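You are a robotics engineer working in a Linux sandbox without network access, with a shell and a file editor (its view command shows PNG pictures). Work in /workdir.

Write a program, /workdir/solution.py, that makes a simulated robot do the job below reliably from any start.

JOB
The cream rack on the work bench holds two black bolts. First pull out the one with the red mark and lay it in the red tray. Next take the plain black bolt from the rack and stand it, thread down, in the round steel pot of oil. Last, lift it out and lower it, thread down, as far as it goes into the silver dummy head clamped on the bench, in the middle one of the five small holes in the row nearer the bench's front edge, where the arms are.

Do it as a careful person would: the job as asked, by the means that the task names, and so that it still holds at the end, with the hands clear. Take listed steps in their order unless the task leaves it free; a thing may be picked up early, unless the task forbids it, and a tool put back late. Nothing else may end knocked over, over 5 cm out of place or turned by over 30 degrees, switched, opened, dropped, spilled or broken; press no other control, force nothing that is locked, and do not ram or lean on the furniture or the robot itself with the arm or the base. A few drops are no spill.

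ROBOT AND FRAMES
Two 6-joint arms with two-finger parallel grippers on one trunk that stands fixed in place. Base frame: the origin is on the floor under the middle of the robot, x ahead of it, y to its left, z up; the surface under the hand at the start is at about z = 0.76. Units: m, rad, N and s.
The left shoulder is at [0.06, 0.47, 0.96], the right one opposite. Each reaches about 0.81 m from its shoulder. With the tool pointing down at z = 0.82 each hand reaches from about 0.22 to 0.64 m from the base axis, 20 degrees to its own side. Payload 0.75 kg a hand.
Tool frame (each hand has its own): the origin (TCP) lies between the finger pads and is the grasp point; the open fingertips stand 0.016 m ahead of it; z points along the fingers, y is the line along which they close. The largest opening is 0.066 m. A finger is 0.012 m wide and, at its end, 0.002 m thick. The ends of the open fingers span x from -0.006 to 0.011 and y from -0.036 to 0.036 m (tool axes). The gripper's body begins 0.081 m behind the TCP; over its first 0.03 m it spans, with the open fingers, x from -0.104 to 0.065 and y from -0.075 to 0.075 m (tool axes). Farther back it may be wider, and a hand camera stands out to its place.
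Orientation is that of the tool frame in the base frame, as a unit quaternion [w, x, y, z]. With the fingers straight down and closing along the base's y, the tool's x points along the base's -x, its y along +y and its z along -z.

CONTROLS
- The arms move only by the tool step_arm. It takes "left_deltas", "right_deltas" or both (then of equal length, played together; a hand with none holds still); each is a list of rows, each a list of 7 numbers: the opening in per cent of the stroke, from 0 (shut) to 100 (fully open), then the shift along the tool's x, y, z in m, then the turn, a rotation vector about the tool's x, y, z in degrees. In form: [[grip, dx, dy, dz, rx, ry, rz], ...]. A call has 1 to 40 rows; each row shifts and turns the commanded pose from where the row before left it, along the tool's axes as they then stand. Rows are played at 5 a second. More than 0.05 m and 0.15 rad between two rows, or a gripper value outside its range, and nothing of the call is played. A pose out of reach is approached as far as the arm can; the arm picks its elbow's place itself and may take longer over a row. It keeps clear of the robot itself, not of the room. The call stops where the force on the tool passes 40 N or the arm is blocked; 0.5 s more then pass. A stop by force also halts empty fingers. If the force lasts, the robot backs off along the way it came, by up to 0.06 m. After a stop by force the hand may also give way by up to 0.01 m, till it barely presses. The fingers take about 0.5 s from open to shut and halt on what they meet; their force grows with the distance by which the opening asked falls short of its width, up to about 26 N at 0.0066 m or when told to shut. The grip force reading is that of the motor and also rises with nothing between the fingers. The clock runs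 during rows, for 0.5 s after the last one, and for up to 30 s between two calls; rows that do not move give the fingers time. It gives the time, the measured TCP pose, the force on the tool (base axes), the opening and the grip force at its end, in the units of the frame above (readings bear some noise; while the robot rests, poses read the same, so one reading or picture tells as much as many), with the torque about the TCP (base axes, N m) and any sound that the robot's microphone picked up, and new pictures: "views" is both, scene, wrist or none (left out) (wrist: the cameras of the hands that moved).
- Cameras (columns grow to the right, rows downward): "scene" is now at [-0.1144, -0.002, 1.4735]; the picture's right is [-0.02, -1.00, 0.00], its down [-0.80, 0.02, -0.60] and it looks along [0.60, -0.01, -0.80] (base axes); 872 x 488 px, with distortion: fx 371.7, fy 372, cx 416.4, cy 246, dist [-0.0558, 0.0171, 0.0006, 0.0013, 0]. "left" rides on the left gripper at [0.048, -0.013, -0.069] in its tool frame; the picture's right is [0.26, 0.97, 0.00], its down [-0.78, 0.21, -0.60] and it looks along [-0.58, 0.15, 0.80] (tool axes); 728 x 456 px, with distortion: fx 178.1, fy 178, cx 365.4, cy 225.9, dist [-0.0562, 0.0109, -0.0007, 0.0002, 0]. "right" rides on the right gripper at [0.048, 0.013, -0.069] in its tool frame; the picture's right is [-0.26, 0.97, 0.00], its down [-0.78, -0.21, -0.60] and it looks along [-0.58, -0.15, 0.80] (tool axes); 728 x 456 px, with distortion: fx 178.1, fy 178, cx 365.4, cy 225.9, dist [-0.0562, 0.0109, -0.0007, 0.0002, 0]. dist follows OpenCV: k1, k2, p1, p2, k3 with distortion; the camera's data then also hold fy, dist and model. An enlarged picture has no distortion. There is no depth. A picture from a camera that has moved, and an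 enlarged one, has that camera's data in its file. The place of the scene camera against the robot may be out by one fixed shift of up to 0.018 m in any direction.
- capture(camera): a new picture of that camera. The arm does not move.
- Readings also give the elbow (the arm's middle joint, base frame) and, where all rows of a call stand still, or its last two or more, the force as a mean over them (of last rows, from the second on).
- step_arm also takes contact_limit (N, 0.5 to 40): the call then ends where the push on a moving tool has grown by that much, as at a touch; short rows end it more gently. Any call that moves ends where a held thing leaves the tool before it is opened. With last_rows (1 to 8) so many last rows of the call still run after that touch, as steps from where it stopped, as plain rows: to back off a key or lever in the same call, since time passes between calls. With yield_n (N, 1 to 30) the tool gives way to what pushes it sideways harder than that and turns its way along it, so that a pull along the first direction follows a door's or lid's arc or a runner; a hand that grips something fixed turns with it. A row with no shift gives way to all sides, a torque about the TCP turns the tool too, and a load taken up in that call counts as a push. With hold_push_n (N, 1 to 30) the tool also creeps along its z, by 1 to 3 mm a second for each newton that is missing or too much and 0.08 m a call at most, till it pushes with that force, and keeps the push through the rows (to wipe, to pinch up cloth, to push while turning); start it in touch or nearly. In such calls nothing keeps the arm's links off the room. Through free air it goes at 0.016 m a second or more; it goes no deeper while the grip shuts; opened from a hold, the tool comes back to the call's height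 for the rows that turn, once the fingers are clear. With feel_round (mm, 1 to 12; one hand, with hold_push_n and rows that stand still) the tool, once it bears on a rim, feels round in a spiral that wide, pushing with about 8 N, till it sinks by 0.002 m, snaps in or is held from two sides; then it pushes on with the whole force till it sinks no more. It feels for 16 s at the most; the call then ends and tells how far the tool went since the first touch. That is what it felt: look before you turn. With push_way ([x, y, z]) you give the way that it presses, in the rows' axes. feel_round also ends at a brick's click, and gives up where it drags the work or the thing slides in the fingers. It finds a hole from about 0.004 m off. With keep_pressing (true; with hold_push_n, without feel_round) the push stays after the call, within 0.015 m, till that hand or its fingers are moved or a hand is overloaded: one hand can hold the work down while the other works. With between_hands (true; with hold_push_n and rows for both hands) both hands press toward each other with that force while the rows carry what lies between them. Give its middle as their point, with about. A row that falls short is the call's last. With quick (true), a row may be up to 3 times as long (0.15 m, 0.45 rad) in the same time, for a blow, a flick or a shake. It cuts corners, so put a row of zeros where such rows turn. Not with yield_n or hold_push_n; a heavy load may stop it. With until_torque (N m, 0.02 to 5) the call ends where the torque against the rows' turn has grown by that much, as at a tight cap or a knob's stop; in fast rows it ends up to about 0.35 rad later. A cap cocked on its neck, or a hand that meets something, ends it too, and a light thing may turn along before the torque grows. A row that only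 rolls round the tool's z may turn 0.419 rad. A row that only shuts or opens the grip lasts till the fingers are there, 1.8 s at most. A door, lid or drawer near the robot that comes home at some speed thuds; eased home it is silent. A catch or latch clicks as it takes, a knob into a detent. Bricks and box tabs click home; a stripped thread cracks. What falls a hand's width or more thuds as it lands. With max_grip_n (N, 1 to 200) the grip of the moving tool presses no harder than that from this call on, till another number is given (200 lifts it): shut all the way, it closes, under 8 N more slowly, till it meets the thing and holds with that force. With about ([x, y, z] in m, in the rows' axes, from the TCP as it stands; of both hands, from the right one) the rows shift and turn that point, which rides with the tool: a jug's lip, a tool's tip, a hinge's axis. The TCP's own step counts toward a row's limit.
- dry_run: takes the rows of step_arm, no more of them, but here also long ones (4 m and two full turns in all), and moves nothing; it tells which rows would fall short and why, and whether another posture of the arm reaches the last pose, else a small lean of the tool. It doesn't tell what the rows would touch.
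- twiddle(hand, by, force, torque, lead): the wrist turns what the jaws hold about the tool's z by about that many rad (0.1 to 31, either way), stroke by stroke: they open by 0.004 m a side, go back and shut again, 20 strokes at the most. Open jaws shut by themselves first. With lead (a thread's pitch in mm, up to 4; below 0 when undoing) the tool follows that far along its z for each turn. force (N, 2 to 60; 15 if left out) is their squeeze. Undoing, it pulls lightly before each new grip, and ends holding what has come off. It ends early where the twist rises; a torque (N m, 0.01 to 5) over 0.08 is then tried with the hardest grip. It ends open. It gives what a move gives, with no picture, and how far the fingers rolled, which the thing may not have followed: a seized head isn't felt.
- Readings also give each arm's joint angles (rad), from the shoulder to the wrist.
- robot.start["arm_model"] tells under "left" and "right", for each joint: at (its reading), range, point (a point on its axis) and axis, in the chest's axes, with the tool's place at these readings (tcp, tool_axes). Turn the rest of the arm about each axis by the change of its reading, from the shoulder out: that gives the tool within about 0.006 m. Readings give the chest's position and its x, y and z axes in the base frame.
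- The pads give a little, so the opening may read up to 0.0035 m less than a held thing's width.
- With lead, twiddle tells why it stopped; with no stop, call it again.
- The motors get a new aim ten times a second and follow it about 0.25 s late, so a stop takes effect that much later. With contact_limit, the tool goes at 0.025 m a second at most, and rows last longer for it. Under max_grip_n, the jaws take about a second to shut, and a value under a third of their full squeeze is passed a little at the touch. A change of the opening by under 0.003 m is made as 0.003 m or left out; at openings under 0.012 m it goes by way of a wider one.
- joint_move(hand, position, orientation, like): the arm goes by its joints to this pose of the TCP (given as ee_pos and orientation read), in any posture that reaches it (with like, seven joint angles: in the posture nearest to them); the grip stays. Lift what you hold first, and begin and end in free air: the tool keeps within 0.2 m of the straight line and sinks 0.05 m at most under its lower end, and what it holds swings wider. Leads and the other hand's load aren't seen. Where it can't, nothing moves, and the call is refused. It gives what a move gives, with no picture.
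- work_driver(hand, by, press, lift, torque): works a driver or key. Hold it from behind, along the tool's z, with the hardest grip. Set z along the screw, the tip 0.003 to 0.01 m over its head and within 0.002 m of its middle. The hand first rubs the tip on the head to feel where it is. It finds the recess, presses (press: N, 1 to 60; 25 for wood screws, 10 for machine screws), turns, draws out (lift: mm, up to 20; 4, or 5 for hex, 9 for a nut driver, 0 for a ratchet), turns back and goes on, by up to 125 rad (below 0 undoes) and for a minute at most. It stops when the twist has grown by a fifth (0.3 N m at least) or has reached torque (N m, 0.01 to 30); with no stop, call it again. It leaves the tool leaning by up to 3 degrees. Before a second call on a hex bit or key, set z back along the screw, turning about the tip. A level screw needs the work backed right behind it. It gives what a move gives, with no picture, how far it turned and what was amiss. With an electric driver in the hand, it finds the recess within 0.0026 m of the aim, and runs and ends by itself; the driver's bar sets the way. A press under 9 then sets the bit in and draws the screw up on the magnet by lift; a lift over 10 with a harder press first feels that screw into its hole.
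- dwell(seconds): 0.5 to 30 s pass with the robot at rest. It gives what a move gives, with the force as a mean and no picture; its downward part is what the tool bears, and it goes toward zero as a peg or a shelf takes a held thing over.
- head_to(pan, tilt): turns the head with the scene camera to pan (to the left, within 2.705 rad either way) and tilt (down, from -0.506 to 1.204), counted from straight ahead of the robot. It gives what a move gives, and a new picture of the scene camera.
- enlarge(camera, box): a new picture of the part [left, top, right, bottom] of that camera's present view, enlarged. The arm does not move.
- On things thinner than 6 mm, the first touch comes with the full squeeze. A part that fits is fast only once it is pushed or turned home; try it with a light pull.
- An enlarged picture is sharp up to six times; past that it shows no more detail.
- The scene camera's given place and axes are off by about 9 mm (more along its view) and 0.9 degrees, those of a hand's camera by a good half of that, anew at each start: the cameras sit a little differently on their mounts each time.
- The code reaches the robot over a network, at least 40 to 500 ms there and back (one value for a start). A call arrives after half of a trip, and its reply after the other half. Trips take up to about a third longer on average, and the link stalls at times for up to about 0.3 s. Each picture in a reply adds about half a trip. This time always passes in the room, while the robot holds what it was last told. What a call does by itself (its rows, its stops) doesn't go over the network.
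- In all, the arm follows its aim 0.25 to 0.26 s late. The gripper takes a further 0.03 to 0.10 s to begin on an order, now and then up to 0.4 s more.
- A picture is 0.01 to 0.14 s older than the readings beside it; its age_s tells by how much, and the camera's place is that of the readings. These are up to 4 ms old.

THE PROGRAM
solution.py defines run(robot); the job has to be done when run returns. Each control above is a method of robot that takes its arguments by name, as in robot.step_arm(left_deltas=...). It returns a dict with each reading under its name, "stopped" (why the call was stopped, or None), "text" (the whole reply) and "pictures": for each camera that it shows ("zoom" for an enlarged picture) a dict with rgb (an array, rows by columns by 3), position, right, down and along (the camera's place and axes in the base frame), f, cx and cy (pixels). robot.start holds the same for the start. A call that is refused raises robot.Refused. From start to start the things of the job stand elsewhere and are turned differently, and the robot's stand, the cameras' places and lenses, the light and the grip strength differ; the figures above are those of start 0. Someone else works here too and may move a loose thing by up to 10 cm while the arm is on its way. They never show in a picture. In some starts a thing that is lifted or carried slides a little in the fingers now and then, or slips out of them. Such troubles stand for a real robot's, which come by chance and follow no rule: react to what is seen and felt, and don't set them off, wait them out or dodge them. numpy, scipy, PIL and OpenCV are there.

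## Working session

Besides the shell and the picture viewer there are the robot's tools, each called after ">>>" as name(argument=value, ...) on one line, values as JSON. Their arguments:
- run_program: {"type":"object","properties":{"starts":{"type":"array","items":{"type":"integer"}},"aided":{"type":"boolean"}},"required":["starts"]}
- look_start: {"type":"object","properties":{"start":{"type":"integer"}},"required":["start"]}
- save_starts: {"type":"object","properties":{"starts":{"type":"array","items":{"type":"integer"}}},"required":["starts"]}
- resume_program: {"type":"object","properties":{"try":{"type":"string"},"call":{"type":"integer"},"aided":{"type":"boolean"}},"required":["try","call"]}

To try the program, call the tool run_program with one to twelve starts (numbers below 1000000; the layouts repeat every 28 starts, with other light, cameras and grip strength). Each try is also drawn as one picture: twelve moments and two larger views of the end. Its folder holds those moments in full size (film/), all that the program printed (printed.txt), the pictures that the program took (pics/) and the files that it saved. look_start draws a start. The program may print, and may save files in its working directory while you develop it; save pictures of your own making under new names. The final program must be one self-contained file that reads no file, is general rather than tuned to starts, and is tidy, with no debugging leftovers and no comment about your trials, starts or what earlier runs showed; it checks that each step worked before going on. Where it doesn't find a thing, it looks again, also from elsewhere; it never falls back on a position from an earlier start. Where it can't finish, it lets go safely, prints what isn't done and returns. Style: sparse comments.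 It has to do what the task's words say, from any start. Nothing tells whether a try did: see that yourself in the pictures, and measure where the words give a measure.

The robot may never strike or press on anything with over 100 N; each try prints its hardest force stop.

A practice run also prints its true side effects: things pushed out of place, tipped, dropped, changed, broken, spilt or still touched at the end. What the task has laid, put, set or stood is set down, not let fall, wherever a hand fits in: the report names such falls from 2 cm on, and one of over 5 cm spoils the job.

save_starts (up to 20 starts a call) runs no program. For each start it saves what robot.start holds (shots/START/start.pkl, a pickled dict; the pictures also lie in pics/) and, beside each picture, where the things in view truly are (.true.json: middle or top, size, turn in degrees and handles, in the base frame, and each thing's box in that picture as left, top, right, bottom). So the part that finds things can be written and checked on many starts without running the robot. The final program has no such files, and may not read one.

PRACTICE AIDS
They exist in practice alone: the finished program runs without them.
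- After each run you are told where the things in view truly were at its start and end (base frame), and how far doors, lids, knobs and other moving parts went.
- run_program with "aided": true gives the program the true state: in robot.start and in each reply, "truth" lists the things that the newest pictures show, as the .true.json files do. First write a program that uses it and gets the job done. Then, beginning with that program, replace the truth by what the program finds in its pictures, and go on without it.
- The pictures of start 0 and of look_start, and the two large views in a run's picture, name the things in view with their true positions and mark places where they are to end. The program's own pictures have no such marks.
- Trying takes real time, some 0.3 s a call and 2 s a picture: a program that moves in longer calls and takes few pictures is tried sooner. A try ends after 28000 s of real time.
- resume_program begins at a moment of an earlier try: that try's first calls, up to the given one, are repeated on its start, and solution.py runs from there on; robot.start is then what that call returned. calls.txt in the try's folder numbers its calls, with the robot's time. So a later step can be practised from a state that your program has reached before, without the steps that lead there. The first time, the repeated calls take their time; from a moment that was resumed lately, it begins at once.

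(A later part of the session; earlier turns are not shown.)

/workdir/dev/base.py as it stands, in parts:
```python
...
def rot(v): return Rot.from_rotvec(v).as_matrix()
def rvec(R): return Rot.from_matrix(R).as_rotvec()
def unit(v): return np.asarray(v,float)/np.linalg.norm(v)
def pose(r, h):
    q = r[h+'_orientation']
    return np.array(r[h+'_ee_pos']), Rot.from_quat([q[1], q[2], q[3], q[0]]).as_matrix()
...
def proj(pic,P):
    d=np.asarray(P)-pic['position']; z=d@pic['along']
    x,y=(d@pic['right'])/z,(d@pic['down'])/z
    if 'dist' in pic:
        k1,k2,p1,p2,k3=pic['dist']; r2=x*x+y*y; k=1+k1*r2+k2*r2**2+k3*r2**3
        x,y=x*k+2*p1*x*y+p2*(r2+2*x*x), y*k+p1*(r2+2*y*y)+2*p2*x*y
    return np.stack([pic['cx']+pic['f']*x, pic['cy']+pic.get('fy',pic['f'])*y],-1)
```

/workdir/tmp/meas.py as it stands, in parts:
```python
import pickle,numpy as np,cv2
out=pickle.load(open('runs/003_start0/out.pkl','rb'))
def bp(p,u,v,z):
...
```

View /workdir/tmp/m.png

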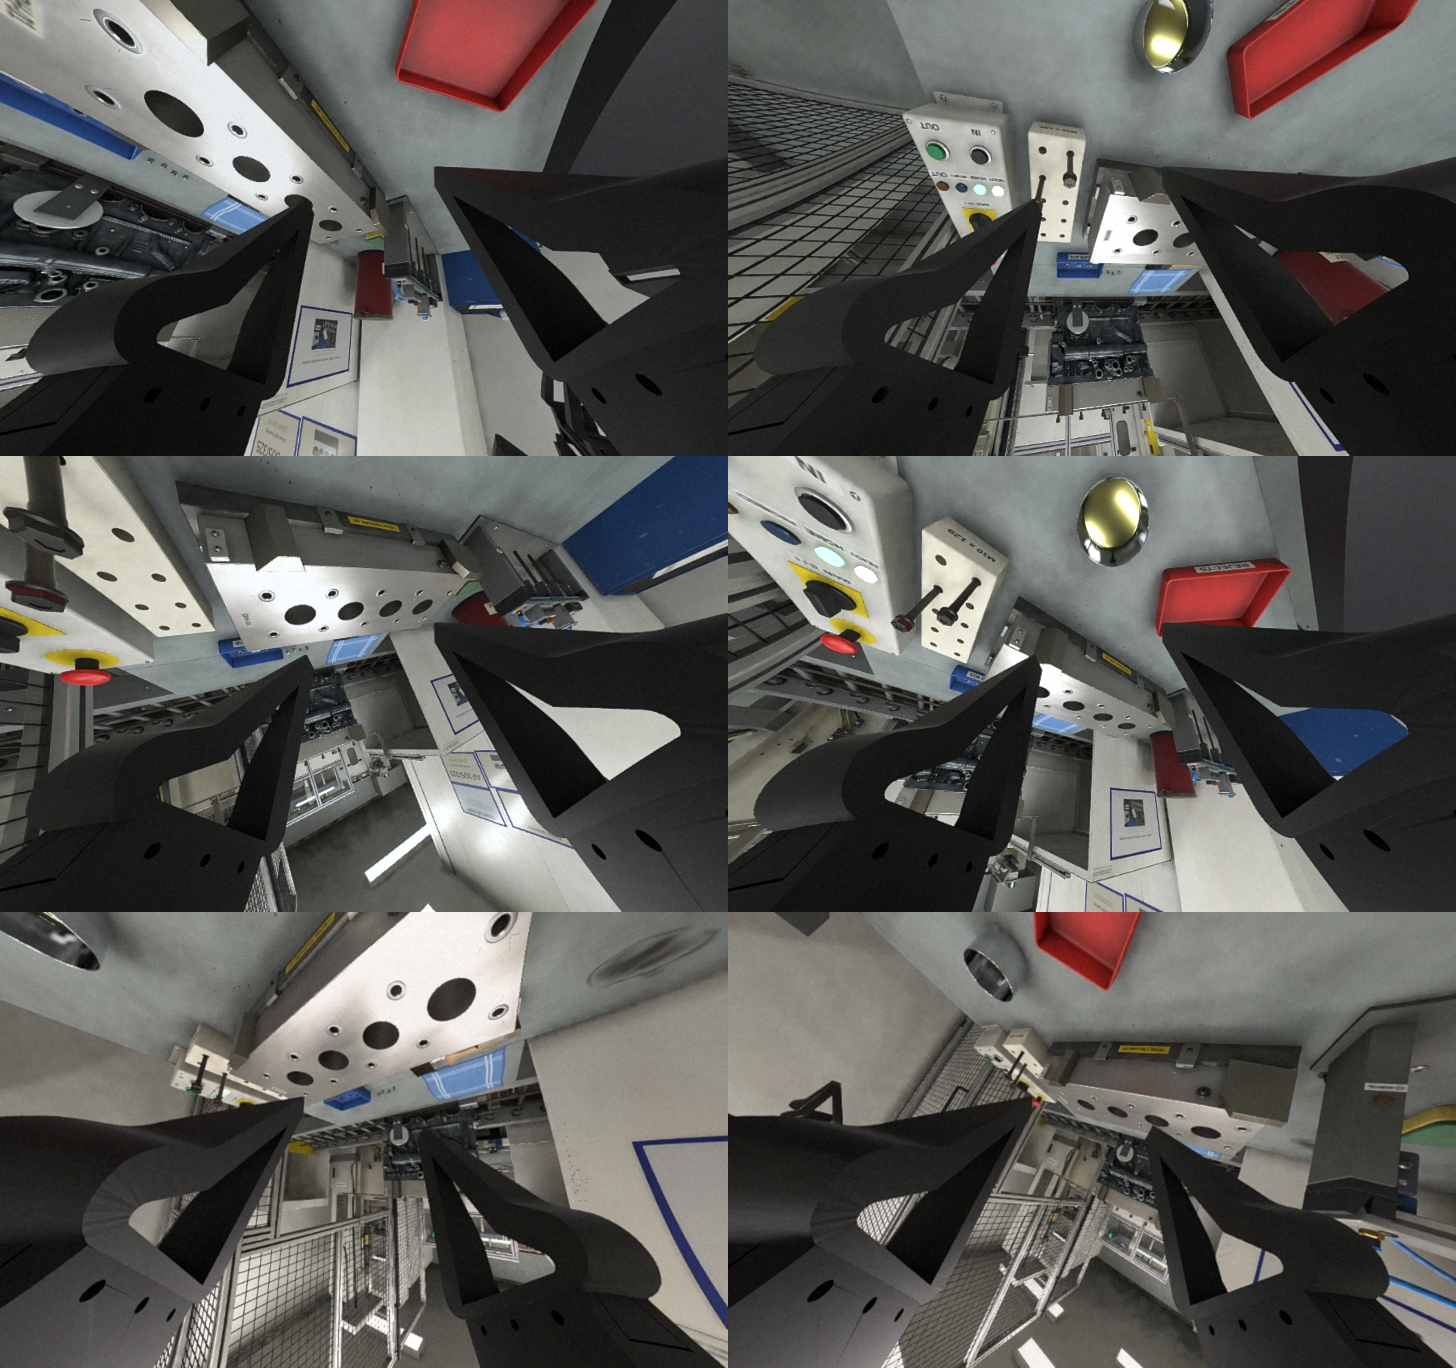

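```bash
cd /workdir; cat > dev/pnp.py <<'EOF'
import numpy as np, cv2
from base import *
from scipy.optimize import least_squares
from scipy.ndimage import map_coordinates
def model(hx=0.62,hy=0.05):
    M=[]
    for y in (-0.144,-0.048,0.048,0.144): M.append((hx,hy+y,0.887,0.027))
    for x in (-0.048,0.048):
        for k in range(-2,3): M.append((hx+x,hy+0.096*k,0.885,0.006))
    for x in (-0.1,-0.05,0,0.05,0.1):
        for y in (-0.022,0.022):
            if (x,y) in ((-0.1,0.022),(-0.05,-0.022)): continue
            M.append((hx-0.02+x,hy-0.34+y,0.82,0.0066))
    return np.array(M)
def rays(pic,uv):
    uv=np.asarray(uv,float).reshape(-1,1,2)
    K=np.array([[pic['f'],0,pic['cx']],[0,pic.get('fy',pic['f']),pic['cy']],[0,0,1]])
    xy=cv2.undistortPointsIter(uv,K,np.array(pic.get('dist',np.zeros(5)),float),None,None,(3,40,1e-9)).reshape(-1,2)
    d=np.c_[xy,np.ones(len(xy))]
    return d/np.linalg.norm(d,axis=1,keepdims=True)
def camR(pic):
    U,_,V=np.linalg.svd(np.column_stack([pic['right'],pic['down'],pic['along']])); return U@V
def pr(pic,p,R,P):
    return proj(dict(pic,position=p,right=R[:,0],down=R[:,1],along=R[:,2]),P)
def blobs(pic):
    g=cv2.GaussianBlur(pic['rgb'].mean(2).astype(np.float32),(0,0),0.6)
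    out=[]
    for t in (45,65,90,120,150):
        cs,_=cv2.findContours((g<t).astype(np.uint8),cv2.RETR_LIST,cv2.CHAIN_APPROX_NONE)
        for c in cs:
            if len(c)<5 or cv2.contourArea(c,True)>0: continue
            (u,v),(a,b),ang=cv2.fitEllipse(c)
            A=cv2.contourArea(c)
            if not(2<b<250) or a<0.15*b or abs(A/(np.pi*a*b/4+1e-9)-1)>(0.1 if A>40 else 0.35): continue
            th=np.linspace(0,2*np.pi,16,endpoint=False); ca,sa=np.cos(np.radians(ang)),np.sin(np.radians(ang))
            ex,ey=(a/2*1.2+2.5)*np.cos(th),(b/2*1.2+2.5)*np.sin(th)
            ring=map_coordinates(g,[v+sa*ex+ca*ey,u+ca*ex-sa*ey],order=1)
            cen=map_coordinates(g,[[v],[u]],order=1)[0]
            if np.percentile(ring,20)<max(1.5*cen,80): continue
            out.append((u,v,a+1,b+1,abs(t-(cen+np.median(ring))/2)))
    out.sort(key=lambda b:b[4]); keep=[]
    for b in out:
        if all(np.hypot(b[0]-k[0],b[1]-k[1])>0.4*min(b[2],k[2])+1.5 for k in keep): keep.append(b)
    return np.array(keep).reshape(-1,5)
def coarse(pic,M,p,R,maxang=0.16):
    B=blobs(pic)
    if len(B)<3: return None
    D=rays(pic,B[:,:2])@R.T
    V=M[:,:3]-p; dist=np.linalg.norm(V,axis=1); V=V/dist[:,None]
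    cosv=np.clip(V@R[:,2],0.3,1)
    size=2*M[:,3]/dist*pic['f']/cosv
    ok=(np.arccos(np.clip(V@D.T,-1,1))<maxang)&(B[None,:,3]>0.55*size[:,None]-1)&(B[None,:,3]<1.6*size[:,None]/cosv[:,None]+2)
    I,J=np.nonzero(ok); best=(0,None)
    for a in range(len(I)):
        for b in range(a):
            if I[a]==I[b] or J[a]==J[b]: continue
            a1=np.arccos(min(1,V[I[a]]@V[I[b]])); a2=np.arccos(min(1,D[J[a]]@D[J[b]]))
            if a1<0.1 or abs(a1-a2)>0.1*a1: continue
            Q=Rot.align_vectors(V[[I[a],I[b]]],D[[J[a],J[b]]])[0]
            if Q.magnitude()>maxang: continue
            E=np.where(ok,np.linalg.norm(V[:,None]-Q.apply(D)[None],axis=2),9)
            e=E.min(1); sc=(np.exp(-(e/0.015)**2)*np.where(M[:,3]>0.01,2,1)).sum()
            if sc>best[0]: best=(sc,Q,E)
    if best[1] is None: return None
    R1=best[1].as_matrix()@R; p1=p.copy()
    for tol in (0.03,0.015,0.008):
        V=M[:,:3]-p1; V/=np.linalg.norm(V,axis=1,keepdims=True); D=rays(pic,B[:,:2])@R1.T
        E=np.where(ok,np.linalg.norm(V[:,None]-D[None],axis=2),9); i=np.nonzero(E.min(1)<tol)[0]; j=E.argmin(1)[i]
        if len(i)<3: return None
        f=lambda x: np.r_[(pr(pic,p1+x[:3],rot(x[3:])@R1,M[i,:3])-B[j,:2]).ravel(),(p1+x[:3]-p)/0.02]
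        x=least_squares(f,np.zeros(6),loss='soft_l1',x_scale=0.01).x; p1=p1+x[:3]; R1=rot(x[3:])@R1
    return p1,R1,len(i)
def edges(pic,M,p,R,reach):
    g=pic['rgb'].mean(2).astype(np.float32); H,W=g.shape
    P=[];N=[];U=[];K=[]
    for k,m in enumerate(M):
        if (m[:3]-p)@R[:,2]<0.3*np.linalg.norm(m[:3]-p): continue
        n=32 if m[3]>0.01 else 10
        th=np.linspace(0,2*np.pi,n,endpoint=False)
        X=m[:3]+m[3]*np.c_[np.cos(th),np.sin(th),0*th]; X2=m[:3]+m[3]*np.c_[np.cos(th+0.01),np.sin(th+0.01),0*th]
        u=pr(pic,p,R,X); t=pr(pic,p,R,X2)-u; nn=np.c_[t[:,1],-t[:,0]]; nn/=np.linalg.norm(nn,axis=1,keepdims=True)
        c=pr(pic,p,R,m[:3]); nn*=np.sign(((u-c)*nn).sum(1))[:,None]
        s=np.arange(-reach,reach+0.01,0.25)
        S=u[:,None]+s[None,:,None]*nn[:,None]
        I=map_coordinates(g,[S[...,1],S[...,0]],order=1,cval=np.nan)
        G=I[:,4:]-I[:,:-4]; G=(G[:,2:]+G[:,1:-1]+G[:,:-2])/3; ss=s[3:-3]
        for a in range(n):
            if np.isnan(G[a]).any(): continue
            b=G[a].argmax()
            if G[a,b]<20 or b in (0,len(ss)-1): continue
            w=np.clip(G[a]-0.6*G[a,b],0,None)*(abs(ss-ss[b])<1.3)
            P.append(X[a]);N.append(nn[a]);U.append(u[a]+nn[a]*(w@ss)/w.sum());K.append(k)
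    return np.array(P),np.array(N),np.array(U),np.array(K)
def fine(pic,M,p,R):
    for reach in (3,2):
        P,N,U,K=edges(pic,M,p,R,reach)
        if len(P)<30: return None
        f=lambda x: ((pr(pic,p+x[:3],rot(x[3:])@R,P)-U)*N).sum(1)
        s=least_squares(f,np.zeros(6),loss='cauchy',f_scale=0.4,x_scale=0.01); p=p+s.x[:3]; R=rot(s.x[3:])@R
    C=np.linalg.inv(s.jac.T@s.jac+1e-9*np.eye(6))*0.3**2
    return p,R,np.median(abs(s.fun)),len(P),C,(P,N,U,K)
EOF
cat > tmp/a1.py <<'EOF'
import sys; sys.path.insert(0,'dev')
from pnp import *
M=model()
np.set_printoptions(suppress=True,linewidth=200)
for run in ['004_start0','004_start28']:
    s,out=pickle.load(open(f'runs/{run}/out.pkl','rb')); res=[]
    for h,cmd,r in out:
        pic=r['pictures'][h]; p0,R0=pic['position'],camR(pic)
        c=coarse(pic,M,p0,R0)
        f=c and fine(pic,M,c[0],c[1])
        if not f: print(h,'fail'); continue
        p,R=f[:2]; pt,Rt=pose(r,h)
        dR=R@R0.T; dt=p+dR@(pt-p0)-pt
        print(h[0],c[2],f[3],'%.2f'%f[2],'sd',(np.sqrt(np.diag(f[4]))[:3]*1000).round(1),'tcp(tool)',(Rt.T@dt*1000).round(1),'rot(tool)',np.degrees(Rt.T@rvec(dR)).round(1),'q',np.degrees(r[h+'_joint angles']).round(0)[[0,1,3,4,5,6]])
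        res.append((h,cmd,{k:v for k,v in r.items() if k!='pictures'},p0,R0,p,R,f[4],f[5],{k:v for k,v in pic.items() if k!='rgb'}))
    pickle.dump((s['arm_model'],res),open(f'tmp/{run}.pkl','wb'))
EOF
time python3 tmp/a1.py
```

```text
r 9 206 0.22 sd [0.6 0.6 0.7] tcp(tool) [-5.9  5.6 -9.6] rot(tool) [-1.2 -0.  -0.8] q [ 53.  28.  59.  -1.  69. -21.]
r 8 166 0.27 sd [1.1 1.  1.1] tcp(tool) [ -9.1   4.4 -19.9] rot(tool) [-0.5  1.5  1.1] q [ 32. -12. 120.  -1.  30. -10.]
r 17 254 0.27 sd [0.4 0.3 0.4] tcp(tool) [-3.9  1.1 -7.9] rot(tool) [-0.1  0.2 -0. ] q [40. 12. 94. -0. 28. 21.]
r 9 164 0.26 sd [1.  0.7 1.2] tcp(tool) [  3.3   4.6 -19.5] rot(tool) [-1.4  1.5 -0.4] q [30.  6. 86.  0. 77.  5.]
r 6 75 0.30 sd [1.1 1.  1.2] tcp(tool) [-2.3 -8.7  0. ] rot(tool) [-2.3  0.2 -0.4] q [ 22.   8.  86.  -0.  56. -20.]
r 14 227 0.25 sd [0.5 0.6 0.7] tcp(tool) [-3.   4.6 -8.9] rot(tool) [-0.2  0.3 -0.5] q [49. 26. 64. -0. 50. 15.]
r 19 272 0.27 sd [0.6 0.4 0.7] tcp(tool) [-5.5  2.6 -9.1] rot(tool) [-0.3  0.6  0.2] q [44.  2. 98. -1. 34. 15.]
r 8 118 0.24 sd [1.4 1.8 1.7] tcp(tool) [  0.2  -5.8 -30.5] rot(tool) [-2.   3.1 -0.9] q [ 29. -10. 103.   0.  72.  16.]
r 10 187 0.24 sd [1.  0.9 1.1] tcp(tool) [  4.1   5.  -17.3] rot(tool) [-1.   1.6 -0.3] q [38. -1. 92. -0. 78. 21.]
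r 14 267 0.29 sd [0.7 0.8 0.9] tcp(tool) [ -8.1   2.8 -15.1] rot(tool) [-1.8  1.2  0.2] q [51. -4. 96. -1. 58.  5.]
r 12 236 0.26 sd [0.8 1.  0.9] tcp(tool) [ -0.2   0.9 -13.2] rot(tool) [-1.8  1.2 -1.3] q [59. 17. 61. -1. 92. 18.]
r 13 199 0.23 sd [0.9 0.6 0.8] tcp(tool) [ -3.5   7.1 -14. ] rot(tool) [-1.1  0.3 -0.2] q [28.  5. 89. 12. 57. -8.]
r 11 239 0.31 sd [0.8 0.9 1.1] tcp(tool) [ -4.2   3.4 -15.6] rot(tool) [-2.   0.9  0.2] q [ 50.  -1. 102.  -8.  60.  -2.]
r 9 237 0.24 sd [0.6 0.6 0.8] tcp(tool) [ 1.3  3.7 -9.1] rot(tool) [-1.   0.6 -0.8] q [47. 10. 89. -1. 72. 13.]
r 9 237 0.20 sd [0.7 0.7 0.9] tcp(tool) [ 2.   4.3 -9.8] rot(tool) [-0.8  0.7 -0.7] q [48.  1. 96. -1. 70. 18.]
r 11 150 0.33 sd [0.7 0.9 0.6] tcp(tool) [ -1.5  -1.3 -13. ] rot(tool) [-1.3  1.1 -0.3] q [ 39.  13.  81. -11.  61.  15.]
r 12 257 0.18 sd [0.8 0.5 0.8] tcp(tool) [  2.4   8.6 -12.2] rot(tool) [-1.3  0.5 -0.7] q [40.  9. 82.  1. 83. -1.]
r 12 187 0.32 sd [0.7 0.6 0.8] tcp(tool) [ -8.9   4.  -15.2] rot(tool) [-2.8 -0.2 -0.4] q [ 50.   6.  82.   3.  77. -30.]
r 15 270 0.19 sd [1.  0.6 0.9] tcp(tool) [ -1.   10.7 -16. ] rot(tool) [-1.7  0.4 -0.5] q [ 34.   5.  82.   5.  82. -16.]
r 11 185 0.29 sd [0.8 0.4 0.8] tcp(tool) [  5.9   1.6 -12.1] rot(tool) [-1.   1.4 -1. ] q [37. 20. 67. -0. 92. 25.]
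r 14 230 0.29 sd [0.4 0.4 0.5] tcp(tool) [ -8.    0.2 -11.8] rot(tool) [-1.9  0.9  0.4] q [50. 11. 90. -1. 46.  0.]
r 7 171 0.37 sd [0.4 0.5 0.6] tcp(tool) [ -5.4   1.3 -12.1] rot(tool) [-2.6  0.4 -0.3] q [ 53.  26.  68.  -2.  68. -10.]
l 7 179 0.25 sd [0.9 1.2 1.2] tcp(tool) [ 11.7  -9.5 -10.4] rot(tool) [-1.5 -0.8  1.4] q [51. 13. 78.  0. 78. -5.]
l 11 229 0.25 sd [0.6 0.4 0.6] tcp(tool) [  3.8  -8.1 -17.3] rot(tool) [-1.1 -0.6  2.2] q [ 35.  14.  81.   1.  47. -13.]
l 8 196 0.19 sd [0.4 0.6 0.6] tcp(tool) [  4.  -10.5 -14.1] rot(tool) [-0.8 -1.2  2.7] q [ 43.   8. 105.   0.  23.  -8.]
l 12 220 0.32 sd [0.5 0.6 0.6] tcp(tool) [ -3.5 -16.3  -9.2] rot(tool) [-2.   0.5  2. ] q [51. 21. 66.  0. 46. -1.]
l 4 184 0.19 sd [0.9 1.7 1.3] tcp(tool) [  9.7 -10.7 -12.7] rot(tool) [-0.2 -1.5  2.8] q [ 50. -10. 122.   0.  21.  21.]
l 7 166 0.24 sd [0.6 1.2 1.1] tcp(tool) [ -0.  -14.1  -9.3] rot(tool) [-1.9  0.1  1.9] q [ 59.  17.  74.  -0.  59. -20.]
l 4 129 0.23 sd [1.2 2.1 1. ] tcp(tool) [  4.3 -12.  -13.6] rot(tool) [ 0.1 -1.1  3.2] q [63. 11. 97. -1. 24. -4.]
l 6 136 0.19 sd [0.7 1.7 1. ] tcp(tool) [ -1.9 -14.6 -11.3] rot(tool) [-1.  -0.4  2.5] q [ 56.  10.  99.  -1.  22. -10.]
l 9 225 0.29 sd [0.4 0.6 0.6] tcp(tool) [  5.9  -9.7 -14.5] rot(tool) [-1.2 -0.6  2.2] q [41. 16. 87.  1. 45. -9.]
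l 5 185 0.20 sd [0.5 1.1 0.8] tcp(tool) [  7.  -12.2 -11.6] rot(tool) [ 0.1 -1.2  3.1] q [ 56.   5. 113.   1.  13.  12.]
l 15 274 0.35 sd [0.7 0.7 0.9] tcp(tool) [  8.4 -15.2  -9.8] rot(tool) [-1.9 -1.1  2. ] q [49.  7. 83.  0. 52. 21.]
l 16 243 0.31 sd [0.7 0.4 0.7] tcp(tool) [ 12.2 -10.3 -19.4] rot(tool) [-2.2 -1.7  1.5] q [37. 16. 67. -5. 68. 33.]
l 6 216 0.23 sd [1.4 1.5 1.5] tcp(tool) [ 16.3  -5.4 -10.8] rot(tool) [-1.4 -1.3  1.2] q [44. -4. 96.  1. 80. 12.]
l 10 230 0.36 sd [0.7 0.8 0.9] tcp(tool) [  5.1 -13.8  -5.1] rot(tool) [-2.5 -0.4  1.3] q [58. 19. 68. -0. 73. -3.]
l 10 233 0.25 sd [0.8 0.9 1.2] tcp(tool) [ 13.5  -8.5 -11.8] rot(tool) [-0.9 -1.9  2.2] q [55. 10. 78. -3. 61. 26.]
l 12 218 0.28 sd [0.7 0.6 0.8] tcp(tool) [ -4.1 -13.5  -7.6] rot(tool) [-1.7  0.9  1.4] q [ 57.  19.  61.   4.  66. -14.]
l 11 170 0.24 sd [0.9 1.1 1.4] tcp(tool) [19.9 -8.2 -8. ] rot(tool) [-2.1 -2.4  0.3] q [44. 11. 74. -1. 89. 29.]
l 5 170 0.24 sd [1.3 1.5 1.5] tcp(tool) [ 12.9  -6.  -13.1] rot(tool) [-0.9 -1.4  2. ] q [ 47.  -1. 103.  -0.  54.  16.]
l 5 174 0.27 sd [1.3 1.2 1.5] tcp(tool) [13.7 -7.8 -9. ] rot(tool) [-1.3 -0.4  1.3] q [ 43.   0.  88.   1.  89. -21.]
l 11 230 0.23 sd [0.6 0.6 0.8] tcp(tool) [  6.9 -11.  -13. ] rot(tool) [-1.6 -0.3  1.8] q [ 43.  10.  84.   3.  61. -20.]
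l 5 135 0.22 sd [0.6 1.  1.1] tcp(tool) [  9.3 -12.8  -8.2] rot(tool) [-1.9 -0.1  1.1] q [ 51.  18.  78.   0.  83. -23.]
l 9 181 0.28 sd [0.6 0.8 0.7] tcp(tool) [  7.9 -11.6 -11.1] rot(tool) [-1.4 -0.5  2. ] q [ 48.  29.  56.   8.  71. -16.]
r 9 201 0.25 sd [0.6 0.6 0.7] tcp(tool) [-8.4 15.  -8.5] rot(tool) [-0.6  0.5 -0.7] q [ 53.  28.  59.  -0.  69. -21.]
r 8 133 0.34 sd [0.7 0.9 1.2] tcp(tool) [-12.3   4.2 -18.4] rot(tool) [-1.7  2.   1.1] q [ 32. -12. 120.   0.  30. -11.]
r 16 258 0.35 sd [0.5 0.3 0.5] tcp(tool) [-7.3  6.7 -7.6] rot(tool) [-0.3  1.   0.3] q [41. 12. 94. -0. 29. 21.]
r 7 139 0.28 sd [1.2 0.8 1.3] tcp(tool) [  0.2  12.2 -18.1] rot(tool) [-1.4  1.9  0. ] q [29.  6. 86.  0. 78.  5.]
r 6 65 0.41 sd [2.7 2.3 2.8] tcp(tool) [-7.4 -6.  -2.9] rot(tool) [-3.2  1.2  0.3] q [ 21.   9.  86.   0.  56. -20.]
r 13 225 0.30 sd [0.6 0.6 0.7] tcp(tool) [-4.9 11.4 -8.8] rot(tool) [-0.1  0.7 -0.5] q [49. 26. 63. -0. 51. 16.]
r 18 266 0.32 sd [0.6 0.5 0.7] tcp(tool) [-8.7  8.5 -8.8] rot(tool) [-0.4  1.2  0.5] q [44.  2. 98. -1. 34. 15.]
r 5 89 0.45 sd [1.2 1.7 2. ] tcp(tool) [-16.   14.3 -30.1] rot(tool) [-0.1  5.4  0. ] q [ 29. -11. 103.   0.  72.  16.]
r 7 179 0.31 sd [1.  1.  1.1] tcp(tool) [  0.4  10.4 -16.1] rot(tool) [-1.1  2.2 -0.2] q [38. -1. 92. -0. 78. 21.]
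r 12 264 0.32 sd [0.8 0.8 0.9] tcp(tool) [ -9.8  10.5 -12.7] rot(tool) [-1.5  1.6  0.3] q [51. -4. 96. -0. 57.  5.]
r 12 259 0.29 sd [0.8 1.  1. ] tcp(tool) [ -2.    8.7 -10.8] rot(tool) [-1.6  1.6 -1.1] q [58. 17. 62. -0. 92. 17.]
r 8 87 0.37 sd [1.3 1.6 1.2] tcp(tool) [-14.5   3.6  -0.1] rot(tool) [-1.1  2.4  0.4] q [27.  4. 89. 13. 57. -9.]
r 10 221 0.35 sd [0.6 0.9 1. ] tcp(tool) [ -7.4   8.2 -17.5] rot(tool) [-2.4  1.8  0.3] q [ 50.  -1. 102.  -8.  60.  -2.]
r 9 223 0.30 sd [0.7 0.6 0.8] tcp(tool) [-0.8 10.  -7.2] rot(tool) [-1.   0.9 -0.6] q [47.  9. 90. -1. 71. 13.]
r 7 213 0.29 sd [1.  0.8 1.2] tcp(tool) [ 0.3  9.6 -7.9] rot(tool) [-0.9  1.  -0.6] q [48.  1. 96. -1. 70. 18.]
r 9 125 0.35 sd [0.8 1.  0.8] tcp(tool) [-10.6   1.9 -13.1] rot(tool) [-1.9  2.9 -0. ] q [ 39.  13.  82. -12.  60.  16.]
r 11 236 0.27 sd [1.  0.6 0.9] tcp(tool) [ -0.2  14.  -10.7] rot(tool) [-1.4  0.9 -0.6] q [40.  9. 82.  1. 83. -1.]
r 13 193 0.32 sd [0.7 0.6 0.8] tcp(tool) [-11.   12.  -15.3] rot(tool) [-2.6  0.3 -0.3] q [ 50.   7.  82.   4.  77. -30.]
r 12 259 0.28 sd [1.1 0.8 1. ] tcp(tool) [ -2.1  19.8 -13.8] rot(tool) [-1.2  0.6 -0.3] q [ 34.   5.  83.   5.  82. -16.]
r 12 185 0.38 sd [0.8 0.5 0.7] tcp(tool) [  2.    7.2 -11.8] rot(tool) [-1.1  2.1 -0.9] q [37. 21. 67. -0. 92. 25.]
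r 13 222 0.40 sd [0.4 0.4 0.6] tcp(tool) [-10.5   6.8 -11.4] rot(tool) [-1.9  1.4  0.6] q [50. 11. 90. -1. 46.  0.]
r 8 160 0.37 sd [0.4 0.4 0.6] tcp(tool) [ -7.7   7.5 -12.9] rot(tool) [-2.6  1.  -0.2] q [54. 26. 68. -2. 68. -9.]
l 6 178 0.32 sd [0.9 1.2 1.3] tcp(tool) [  8.4 -11.2 -15.6] rot(tool) [-2.  -0.9  2.5] q [51. 13. 78.  0. 77. -5.]
l 11 210 0.28 sd [0.6 0.4 0.7] tcp(tool) [  3.8 -11.  -22.5] rot(tool) [-1.9 -1.4  3.6] q [ 35.  13.  81.   1.  46. -14.]
l 8 179 0.19 sd [0.4 0.7 0.6] tcp(tool) [  2.9 -12.4 -19.2] rot(tool) [-1.3 -1.6  4. ] q [ 43.   8. 105.   1.  23.  -9.]
l 13 212 0.38 sd [0.6 0.6 0.7] tcp(tool) [ -5.3 -17.5 -14.3] rot(tool) [-2.4  0.2  3.2] q [51. 21. 66.  0. 47. -1.]
l 5 167 0.17 sd [0.9 1.4 1.2] tcp(tool) [ 10.2 -14.  -15.4] rot(tool) [-1.2 -2.1  4. ] q [ 49. -10. 123.   2.  21.  19.]
l 8 155 0.25 sd [0.7 1.4 1.1] tcp(tool) [ -2.8 -16.2 -14.5] rot(tool) [-2.4 -0.2  2.9] q [ 59.  16.  75.   0.  58. -20.]
l 4 116 0.16 sd [0.7 1.5 1. ] tcp(tool) [  3.9 -15.4 -16.3] rot(tool) [-0.8 -1.5  4.5] q [63. 10. 98.  1. 24. -6.]
l 5 126 0.21 sd [0.6 1.2 0.9] tcp(tool) [ -0.2 -16.3 -15.9] rot(tool) [-1.4 -1.3  4.2] q [ 56.  10. 100.   1.  22. -12.]
l 9 209 0.28 sd [0.5 0.7 0.7] tcp(tool) [  4.3 -11.9 -19.1] rot(tool) [-2.  -1.1  3.3] q [41. 15. 88.  1. 45. -9.]
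l 5 185 0.19 sd [0.5 1.1 0.8] tcp(tool) [  7.7 -12.5 -16. ] rot(tool) [-0.3 -1.8  4.6] q [ 56.   5. 112.   1.  14.  12.]
l 13 261 0.40 sd [0.8 0.9 1.1] tcp(tool) [  7.3 -17.2 -14.4] rot(tool) [-2.6 -1.6  3.2] q [49.  7. 83.  1. 52. 22.]
l 15 231 0.30 sd [0.7 0.4 0.7] tcp(tool) [ 10.5 -12.4 -24.4] rot(tool) [-2.8 -2.2  2.6] q [36. 16. 66. -5. 68. 33.]
l 6 208 0.23 sd [1.6 1.7 2. ] tcp(tool) [ 17.8  -6.9 -11.2] rot(tool) [-2.3 -2.3  2.6] q [44. -4. 95.  1. 81. 12.]
l 9 194 0.24 sd [0.7 1.  1. ] tcp(tool) [  7.7 -15.7 -12.9] rot(tool) [-2.7 -1.2  2.9] q [58. 19. 67.  0. 74. -3.]
l 10 217 0.27 sd [0.8 1.1 1.3] tcp(tool) [ 14.3 -11.2 -15.1] rot(tool) [-1.8 -2.6  3.5] q [55. 10. 78. -3. 61. 26.]
l 10 224 0.31 sd [0.7 0.7 0.8] tcp(tool) [ -9.  -15.9 -12.2] rot(tool) [-2.2  0.9  2.3] q [ 57.  19.  61.   5.  66. -15.]
l 10 170 0.35 sd [1.3 1.2 1.9] tcp(tool) [ 17.9 -10.6 -14. ] rot(tool) [-2.7 -2.5  1.3] q [44. 11. 75. -1. 89. 29.]
l 5 161 0.22 sd [1.4 1.9 1.6] tcp(tool) [ 13.5 -11.6 -17.3] rot(tool) [-2.1 -2.   2.8] q [ 47.  -1. 102.  -0.  55.  17.]
l 5 162 0.31 sd [1.6 1.2 1.5] tcp(tool) [ 13.3  -8.1 -11. ] rot(tool) [-2.1 -1.   2.7] q [ 43.   1.  88.   1.  89. -21.]
l 9 212 0.26 sd [0.7 0.7 0.9] tcp(tool) [  6.5 -14.2 -16.6] rot(tool) [-2.6 -1.   3.2] q [ 43.  10.  84.   2.  61. -20.]
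l 5 128 0.20 sd [0.6 0.8 1. ] tcp(tool) [  7.7 -14.6 -10.7] rot(tool) [-2.8 -0.4  2.4] q [ 51.  18.  77.   0.  84. -23.]
l 9 176 0.29 sd [0.6 0.8 0.8] tcp(tool) [  6.2 -13.5 -15.1] rot(tool) [-2.1 -0.9  3.2] q [ 48.  29.  57.   8.  70. -16.]
real	0m7.275s
user	0m7.236s
sys	0m0.236s
```

```bash
cd /workdir; cat > tmp/ba.py <<'EOF'
import sys; sys.path.insert(0,'dev')
from pnp import *
from scipy.sparse import lil_matrix
np.set_printoptions(suppress=True,linewidth=200,precision=4)
M0=model()
def geo(g):
    hx,hy,hz,pitch,row,rb,rs,dz,rr,bx=g
    M=M0.copy()
    M[:4,0]=hx+bx; M[:4,1]=hy+pitch*np.array([-1.5,-.5,.5,1.5]); M[:4,2]=hz; M[:4,3]=rb
    M[4:14,0]=hx+np.repeat([-row/2,row/2],5); M[4:14,1]=hy+pitch*np.tile(np.arange(-2,3),2); M[4:14,2]=hz-dz; M[4:14,3]=rs
    M[14:,3]=rr
    return M
obs=[]
for run in ['004_start0','004_start28']:
    am,res=pickle.load(open(f'tmp/{run}.pkl','rb'))
    for h,cmd,r,p0,R0,p,R,C,E,pic in res:
        if len(E[0])>170 and (E[3]>=14).sum()>10: obs.append([pic,p,R,E])
out=pickle.load(open('runs/003_start0/out.pkl','rb'))
print(len(obs))
g0=np.array([0.62,0.05,0.887,0.096,0.096,0.027,0.006,0.002,0.0066,0])
def f(x):
    M=geo(g0+x[:10]); o=[]
    for i,(pic,p,R,(P,N,U,K)) in enumerate(obs):
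        y=x[10+6*i:16+6*i]
        X=M[K,:3]+(P-M0[K,:3])*(M[K,3]/M0[K,3])[:,None]
        o.append(((pr(pic,p+y[:3],rot(y[3:])@R,X)-U)*N).sum(1))
    return np.concatenate(o)
n=sum(len(o[3][0]) for o in obs); S=lil_matrix((n,10+6*len(obs))); S[:,:10]=1; a=0
for i,o in enumerate(obs): S[a:a+len(o[3][0]),10+6*i:16+6*i]=1; a+=len(o[3][0])
s=least_squares(f,np.zeros(10+6*len(obs)),jac_sparsity=S,loss='cauchy',f_scale=0.4,x_scale='jac',max_nfev=200,tr_options=dict(atol=1e-12,btol=1e-12))
print(g0+s.x[:10],np.median(abs(s.fun)),np.median(abs(f(0*s.x))))
EOF
time python3 tmp/ba.py
```

```text
41
[ 0.6291  0.0456  0.8755  0.0962  0.0953  0.0263  0.0056  0.0011  0.006  -0.0004] 0.11833672113108652 0.28730969535445644
real	0m6.065s
user	0m6.167s
sys	0m0.092s
```

```bash
cd /workdir; sed -i 's/def model(hx=0.62,hy=0.05):/def model(hx=0.63,hy=0.046,hz=0.876,ry=-0.29,rx=0.6):/; s/hy+y,0.887,0.027/hy+y,hz,0.0266/; s/hy+0.096\*k,0.885,0.006/hy+0.096*k,hz-0.0012,0.0057/; s/M.append((hx-0.02+x,hy-0.34+y,0.82,0.0066))/M.append((rx+x,ry+y,0.82,0.0062))/' dev/pnp.py; python3 tmp/a1.py > tmp/a1.txt; sed -i 's/g0=np.array(.*/g0=np.array([0.63,0.046,0.876,0.096,0.096,0.0266,0.0057,0.0012,0.0062,0])/' tmp/ba.py; python3 tmp/ba.py; awk 'NR%4==0' tmp/a1.txt
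```

```text
70
[ 0.6305  0.0448  0.874   0.096   0.0953  0.0263  0.0056  0.001   0.006  -0.0005] 0.12309155374444773 0.17196817991587324
r 10 173 0.12 sd [0.6 0.5 0.7] tcp(tool) [-3.8 -4.2 -1.9] rot(tool) [-1.6  1.  -0.7] q [30.  6. 86.  0. 77.  5.]
r 8 131 0.14 sd [0.7 1.1 1.2] tcp(tool) [-3.9 -5.2 -2.4] rot(tool) [-1.5  1.3 -0.6] q [ 29. -10. 103.   0.  72.  16.]
r 15 231 0.16 sd [0.5 0.4 0.5] tcp(tool) [-5.  -5.8 -1.7] rot(tool) [-1.7  0.5 -0.2] q [28.  5. 89. 12. 57. -8.]
r 13 176 0.14 sd [0.4 0.6 0.4] tcp(tool) [-2.8 -8.   0.5] rot(tool) [-1.2  1.1 -0.3] q [ 39.  13.  81. -11.  61.  15.]
r 13 200 0.13 sd [0.5 0.3 0.5] tcp(tool) [-3.6 -4.4 -1.5] rot(tool) [-1.   1.5 -1.1] q [37. 20. 67. -0. 92. 25.]
l 11 255 0.16 sd [0.4 0.3 0.5] tcp(tool) [ 2.2 -3.3 -1.7] rot(tool) [-0.7 -0.4  2.1] q [ 35.  14.  81.   1.  47. -13.]
l 7 227 0.16 sd [0.4 0.5 0.6] tcp(tool) [ 1.6 -2.3 -0.1] rot(tool) [-0.8 -0.1  1.9] q [ 59.  17.  74.  -0.  59. -20.]
l 5 227 0.16 sd [0.4 0.7 0.6] tcp(tool) [ 5.2 -4.3  0.2] rot(tool) [ 0.5 -0.8  2.8] q [ 56.   5. 113.   1.  13.  12.]
l 10 260 0.17 sd [0.4 0.5 0.6] tcp(tool) [ 3.2 -2.9  0.8] rot(tool) [-1.1 -0.5  1.6] q [58. 19. 68. -0. 73. -3.]
l 5 175 0.15 sd [0.9 1.2 1.1] tcp(tool) [ 5.  -3.4 -1.2] rot(tool) [-0.8 -0.9  1.8] q [ 47.  -1. 103.  -0.  54.  16.]
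l 10 250 0.18 sd [0.4 0.4 0.5] tcp(tool) [ 2.5 -3.4  0.7] rot(tool) [-1.1 -0.   1.6] q [ 48.  29.  56.   8.  71. -16.]
r 8 153 0.22 sd [0.9 0.6 1. ] tcp(tool) [-7.3  2.3 -2.1] rot(tool) [-1.6  1.7 -0.4] q [29.  6. 86.  0. 78.  5.]
r 5 129 0.23 sd [0.9 1.3 1.4] tcp(tool) [-5.7  0.9 -0.9] rot(tool) [-1.5  1.7 -0.3] q [ 29. -11. 103.   0.  72.  16.]
r 14 201 0.20 sd [0.6 0.6 0.6] tcp(tool) [-7.5  0.6 -1.6] rot(tool) [-1.7  0.9  0. ] q [27.  4. 89. 13. 57. -9.]
r 12 158 0.23 sd [0.5 0.8 0.5] tcp(tool) [-6.  -1.3  0.9] rot(tool) [-1.1  1.7  0. ] q [ 39.  13.  82. -12.  60.  16.]
r 13 201 0.20 sd [0.6 0.3 0.6] tcp(tool) [-6.3  2.2 -0.8] rot(tool) [-1.   2.  -0.8] q [37. 21. 67. -0. 92. 25.]
l 11 242 0.20 sd [0.4 0.3 0.5] tcp(tool) [ 0.9 -5.1 -6.5] rot(tool) [-1.2 -0.9  3.3] q [ 35.  13.  81.   1.  46. -14.]
l 8 226 0.21 sd [0.5 0.6 0.7] tcp(tool) [-1.1 -4.4 -4.7] rot(tool) [-1.3 -0.4  3. ] q [ 59.  16.  75.   0.  58. -20.]
l 5 223 0.17 sd [0.4 0.7 0.7] tcp(tool) [ 4.3 -6.6 -3.4] rot(tool) [-0.3 -1.3  3.9] q [ 56.   5. 112.   1.  14.  12.]
l 9 254 0.18 sd [0.5 0.5 0.6] tcp(tool) [ 1.  -4.9 -4. ] rot(tool) [-1.7 -0.8  2.7] q [58. 19. 67.  0. 74. -3.]
l 5 168 0.18 sd [1.2 1.4 1.2] tcp(tool) [ 4.6 -5.9 -5.5] rot(tool) [-1.5 -1.5  2.8] q [ 47.  -1. 102.  -0.  55.  17.]
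l 9 242 0.21 sd [0.4 0.4 0.5] tcp(tool) [ 0.3 -4.6 -3.7] rot(tool) [-1.6 -0.3  2.7] q [ 48.  29.  57.   8.  70. -16.]
```

```bash
cd /workdir; sed -i 's/hx=0.63,hy=0.046,hz=0.876/hx=0.63,hy=0.045,hz=0.874/; s/hz,0.0266/hz,0.0264/' dev/pnp.py; python3 tmp/a1.py > tmp/a1.txt; sed -i 's/g0=np.array(.*/g0=np.array([0.63,0.045,0.874,0.096,0.096,0.0264,0.0057,0.0012,0.0062,0])/' tmp/ba.py; python3 tmp/ba.py
cat > tmp/em.py <<'EOF'
import sys; sys.path.insert(0,'dev')
from pnp import *
np.set_printoptions(suppress=True,linewidth=200,precision=2)
J=[0,1,3,4,5,6]
def chain(model,q):
    R=np.eye(3); t=np.zeros(3); A=[];P=[]
    for j in J:
        a=unit(model['axis'][j]); p=np.array(model['point'][j])+[0,0,0.96]
        A.append(R@a);P.append(t+R@p)
        Ri=rot(a*(q[j]-model['at'][j])); t=t+R@(p-Ri@p); R=R@Ri
    return np.array(A),np.array(P),t+R@(np.array(model['tcp'])+[0,0,0.96]),R@np.array(model['tool_axes']).T
def grav(A,P,tcp,R):
    masses=[(1,0.8,(P[1]+P[2])/2),(2,0.32,(P[2]+P[3])/2),(3,0.41,(P[3]+P[4])/2),(4,0.12,P[4]+0.04*R[:,2]),(5,0.65,tcp-0.1*R[:,2]-0.008*R[:,0])]
    return np.array([sum(A[j]@np.cross(c-P[j],[0,0,-9.81*m]) for k,m,c in masses if k>=j) for j in range(6)])
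if __name__=='__main__':
  for run in ['004_start0','004_start28']:
    am,res=pickle.load(open(f'tmp/{run}.pkl','rb'))
    for hand in ['right','left']:
        rows=[]
        for h,cmd,r,p0,R0,p,R,C,E,pic in res:
            if h!=hand: continue
            q=r[h+'_joint angles']; A,P,tcp,Rt=chain(am[h],q); tau=grav(A,P,tcp,Rt)
            Jc=np.vstack([np.cross(A,p0-P).T,A.T])
            y=np.r_[p-p0,rvec(R@R0.T)]
            W=np.linalg.cholesky(np.linalg.inv(C+np.diag([0.0002**2]*3+[0.0005**2]*3))).T
            pm,Rm=pose(r,h); Jt=np.vstack([np.cross(A,tcp-P).T,A.T])
            lag=np.linalg.lstsq(Jt,np.r_[cmd[0]-pm,rvec(cmd[1]@Rm.T)],rcond=0.02)[0]
            rows.append((Jc,Rt,tau,y,W,lag,np.linalg.norm(tcp-pm),np.array(q)[J]))
        print(run,hand,'fk err',max(r[6] for r in rows))
        for name in ['off','off+g','off+g+lag','off+g+base','off+g+scale']:
            X=[];Y=[]
            for Jc,Rt,tau,y,W,lag,_,q in rows:
                cols=[Jc,np.block([[Rt,np.zeros((3,3))],[np.zeros((3,3)),Rt]])]
                if '+g' in name: cols.append((Jc*tau)[:,1:5])
                if 'lag' in name: cols.append(Jc*np.tanh(lag/0.003))
                if 'base' in name: cols.append(np.eye(6)[:,:3])
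                if 'scale' in name: cols.append(Jc*q)
                X.append(W@np.hstack(cols));Y.append(W@y)
            X=np.vstack(X);Y=np.concatenate(Y)
            sd=np.r_[[0.03]*6,[0.005]*3,[0.008]*3,[0.03]*(X.shape[1]-12)]
            x=np.linalg.solve(X.T@X+np.diag(1/sd**2),X.T@Y); e=(X@x-Y).reshape(-1,6)
            raw=np.array([np.linalg.solve(r[4],ee) for r,ee in zip(rows,e)])
            print(' ',name,'chi %.2f'%e.std(),'pos',raw[:,:3].std(0)*1000,'rot',np.degrees(raw[:,3:].std(0)))
            print('      off',np.degrees(x[:6]),'cam',x[6:9]*1000,np.degrees(x[9:12]),'rest',np.degrees(x[12:]))
EOF
python3 tmp/em.py
```

```text
71
[ 0.6305  0.0448  0.874   0.096   0.0953  0.0263  0.0056  0.001   0.0061 -0.0005] 0.12296956481134905 0.14067906128565502
004_start0 right fk err 0.0008572687544251429
  off chi 1.46 pos [0.42 0.7  0.57] rot [0.1  0.06 0.05]
      off [-0.73  0.42 -0.53  1.53  1.44 -1.65] cam [-3.85 -4.69  1.45] [-0.16 -0.7  -0.19] rest []
  off+g chi 1.41 pos [0.44 0.65 0.63] rot [0.08 0.08 0.05]
      off [-0.74  0.74  0.01  1.52  1.45 -1.67] cam [-3.29 -4.66  0.29] [-0.18 -0.74 -0.19] rest [-0.02 -0.18 -0.33 -0.12]
  off+g+lag chi 1.37 pos [0.44 0.64 0.65] rot [0.08 0.08 0.05]
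      off [-0.74  0.76  0.02  1.5   1.49 -1.67] cam [-3.31 -4.69  0.34] [-0.2  -0.75 -0.18] rest [-0.02 -0.19 -0.24 -0.13 -0.    0.02  0.03  0.    0.01 -0.02]
  off+g+base chi 0.80 pos [0.3  0.5  0.46] rot [0.07 0.06 0.05]
      off [-0.51 -0.03  0.24  1.61  1.51 -1.61] cam [-3.74 -3.12  0.19] [-0.04 -0.62 -0.12] rest [ 0.02 -0.15 -0.39 -0.08  0.22 -0.09 -0.16]
  off+g+scale chi 1.35 pos [0.5  0.6  0.61] rot [0.09 0.08 0.05]
      off [-0.66  1.41 -0.31  1.52  0.94 -1.68] cam [-3.2  -4.78  0.24] [-0.17 -0.74 -0.16] rest [-0.15 -0.12 -0.26  0.5  -0.09  0.73  0.06  0.03  0.29 -0.01]
004_start0 left fk err 0.0009911262130475442
  off chi 1.46 pos [0.72 0.94 0.82] rot [0.06 0.13 0.11]
      off [ 0.69 -0.25  0.26 -1.36 -0.43 -0.56] cam [4.57 0.19 2.66] [ 0.24 -0.23  0.04] rest []
  off+g chi 1.38 pos [0.72 0.98 0.96] rot [0.07 0.15 0.11]
      off [ 0.71 -0.69  0.33 -1.37 -0.56 -0.57] cam [4.04 0.2  3.9 ] [ 0.21 -0.17  0.01] rest [0.03 0.04 0.2  0.26]
  off+g+lag chi 1.35 pos [0.7  0.98 0.98] rot [0.07 0.14 0.11]
      off [ 0.72 -0.66  0.51 -1.36 -0.56 -0.55] cam [4.03 0.24 3.89] [ 0.2  -0.19  0.02] rest [ 0.03 -0.01  0.23  0.34 -0.02  0.01 -0.01 -0.01  0.01 -0.01]
  off+g+base chi 0.99 pos [0.56 0.72 0.81] rot [0.07 0.12 0.11]
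      off [ 0.46 -0.17 -0.2  -1.43 -0.35 -0.68] cam [4.3  1.32 2.07] [ 0.33 -0.2   0.04] rest [ 0.01  0.06 -0.06  0.01 -0.19 -0.11 -0.06]
  off+g+scale chi 1.33 pos [0.75 0.94 1.02] rot [0.07 0.15 0.11]
      off [ 0.66  0.29 -0.11 -1.36 -0.67 -0.58] cam [4.1  0.22 4.02] [ 0.2  -0.16  0.  ] rest [-0.17  0.17 -0.5   0.4   0.06  1.02 -0.03 -0.65  0.03 -0.03]
004_start28 right fk err 0.0009264885973495378
  off chi 1.47 pos [0.63 0.69 0.99] rot [0.1  0.11 0.06]
      off [-0.76  0.3  -0.41  1.53  1.38 -1.47] cam [-7.61  2.27  1.63] [-0.12 -0.07 -0.17] rest []
  off+g chi 1.45 pos [0.64 0.67 1.  ] rot [0.1  0.12 0.06]
      off [-0.75  0.41  0.25  1.52  1.34 -1.47] cam [-7.3   2.24  1.28] [-0.12 -0.07 -0.16] rest [-0.   -0.19 -0.29  0.13]
  off+g+lag chi 1.36 pos [0.65 0.64 1.01] rot [0.09 0.12 0.06]
      off [-0.76  0.39 -0.15  1.5   1.36 -1.48] cam [-7.54  2.41  1.32] [-0.16 -0.06 -0.15] rest [-0.01 -0.06  0.03 -0.11  0.02  0.03  0.05 -0.03  0.02  0.  ]
  off+g+base chi 0.98 pos [0.5  0.57 0.87] rot [0.09 0.11 0.07]
      off [-0.54 -0.22  0.08  1.61  1.47 -1.38] cam [-7.96  3.71  0.9 ] [ 0.01  0.07 -0.14] rest [ 0.02 -0.11 -0.42  0.1   0.18 -0.11 -0.2 ]
  off+g+scale chi 1.40 pos [0.68 0.63 0.97] rot [0.1  0.12 0.06]
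      off [-0.72  0.72  0.45  1.52  0.71 -1.48] cam [-7.24  2.24  1.11] [-0.12 -0.12 -0.16] rest [-0.06 -0.27  0.54  0.94 -0.04  0.31  0.06  0.55  0.35  0.05]
004_start28 left fk err 0.0010747558204051255
  off chi 1.63 pos [1.13 1.01 0.82] rot [0.07 0.16 0.1 ]
      off [ 0.77 -0.3   0.35 -1.41 -0.45 -1.49] cam [ 2.23 -1.21 -1.79] [-0.28 -0.51  0.1 ] rest []
  off+g chi 1.54 pos [1.1  1.09 1.  ] rot [0.07 0.17 0.11]
      off [ 0.79 -0.82  0.66 -1.41 -0.58 -1.47] cam [ 1.69 -1.15 -0.49] [-0.31 -0.46  0.09] rest [ 0.04 -0.02  0.32  0.27]
  off+g+lag chi 1.53 pos [1.09 1.09 1.  ] rot [0.08 0.17 0.11]
      off [ 0.79 -0.8   0.79 -1.37 -0.58 -1.46] cam [ 1.72 -1.08 -0.53] [-0.33 -0.47  0.09] rest [ 0.04 -0.06  0.48  0.31  0.    0.   -0.01  0.03  0.   -0.01]
  off+g+base chi 1.09 pos [1.   0.68 0.86] rot [0.07 0.15 0.1 ]
      off [ 0.51 -0.32  0.05 -1.48 -0.26 -1.59] cam [ 1.88 -0.02 -3.04] [-0.19 -0.46  0.14] rest [ 0.02 -0.01 -0.14 -0.04 -0.2  -0.13 -0.14]
  off+g+scale chi 1.46 pos [1.13 1.01 0.97] rot [0.08 0.16 0.11]
      off [ 0.69  0.76 -0.33 -1.4  -1.02 -1.49] cam [ 2.04 -1.36 -0.52] [-0.32 -0.41  0.09] rest [-0.27  0.2  -1.2   0.72  0.09  1.7   0.07 -1.05  0.21  0.06]
```

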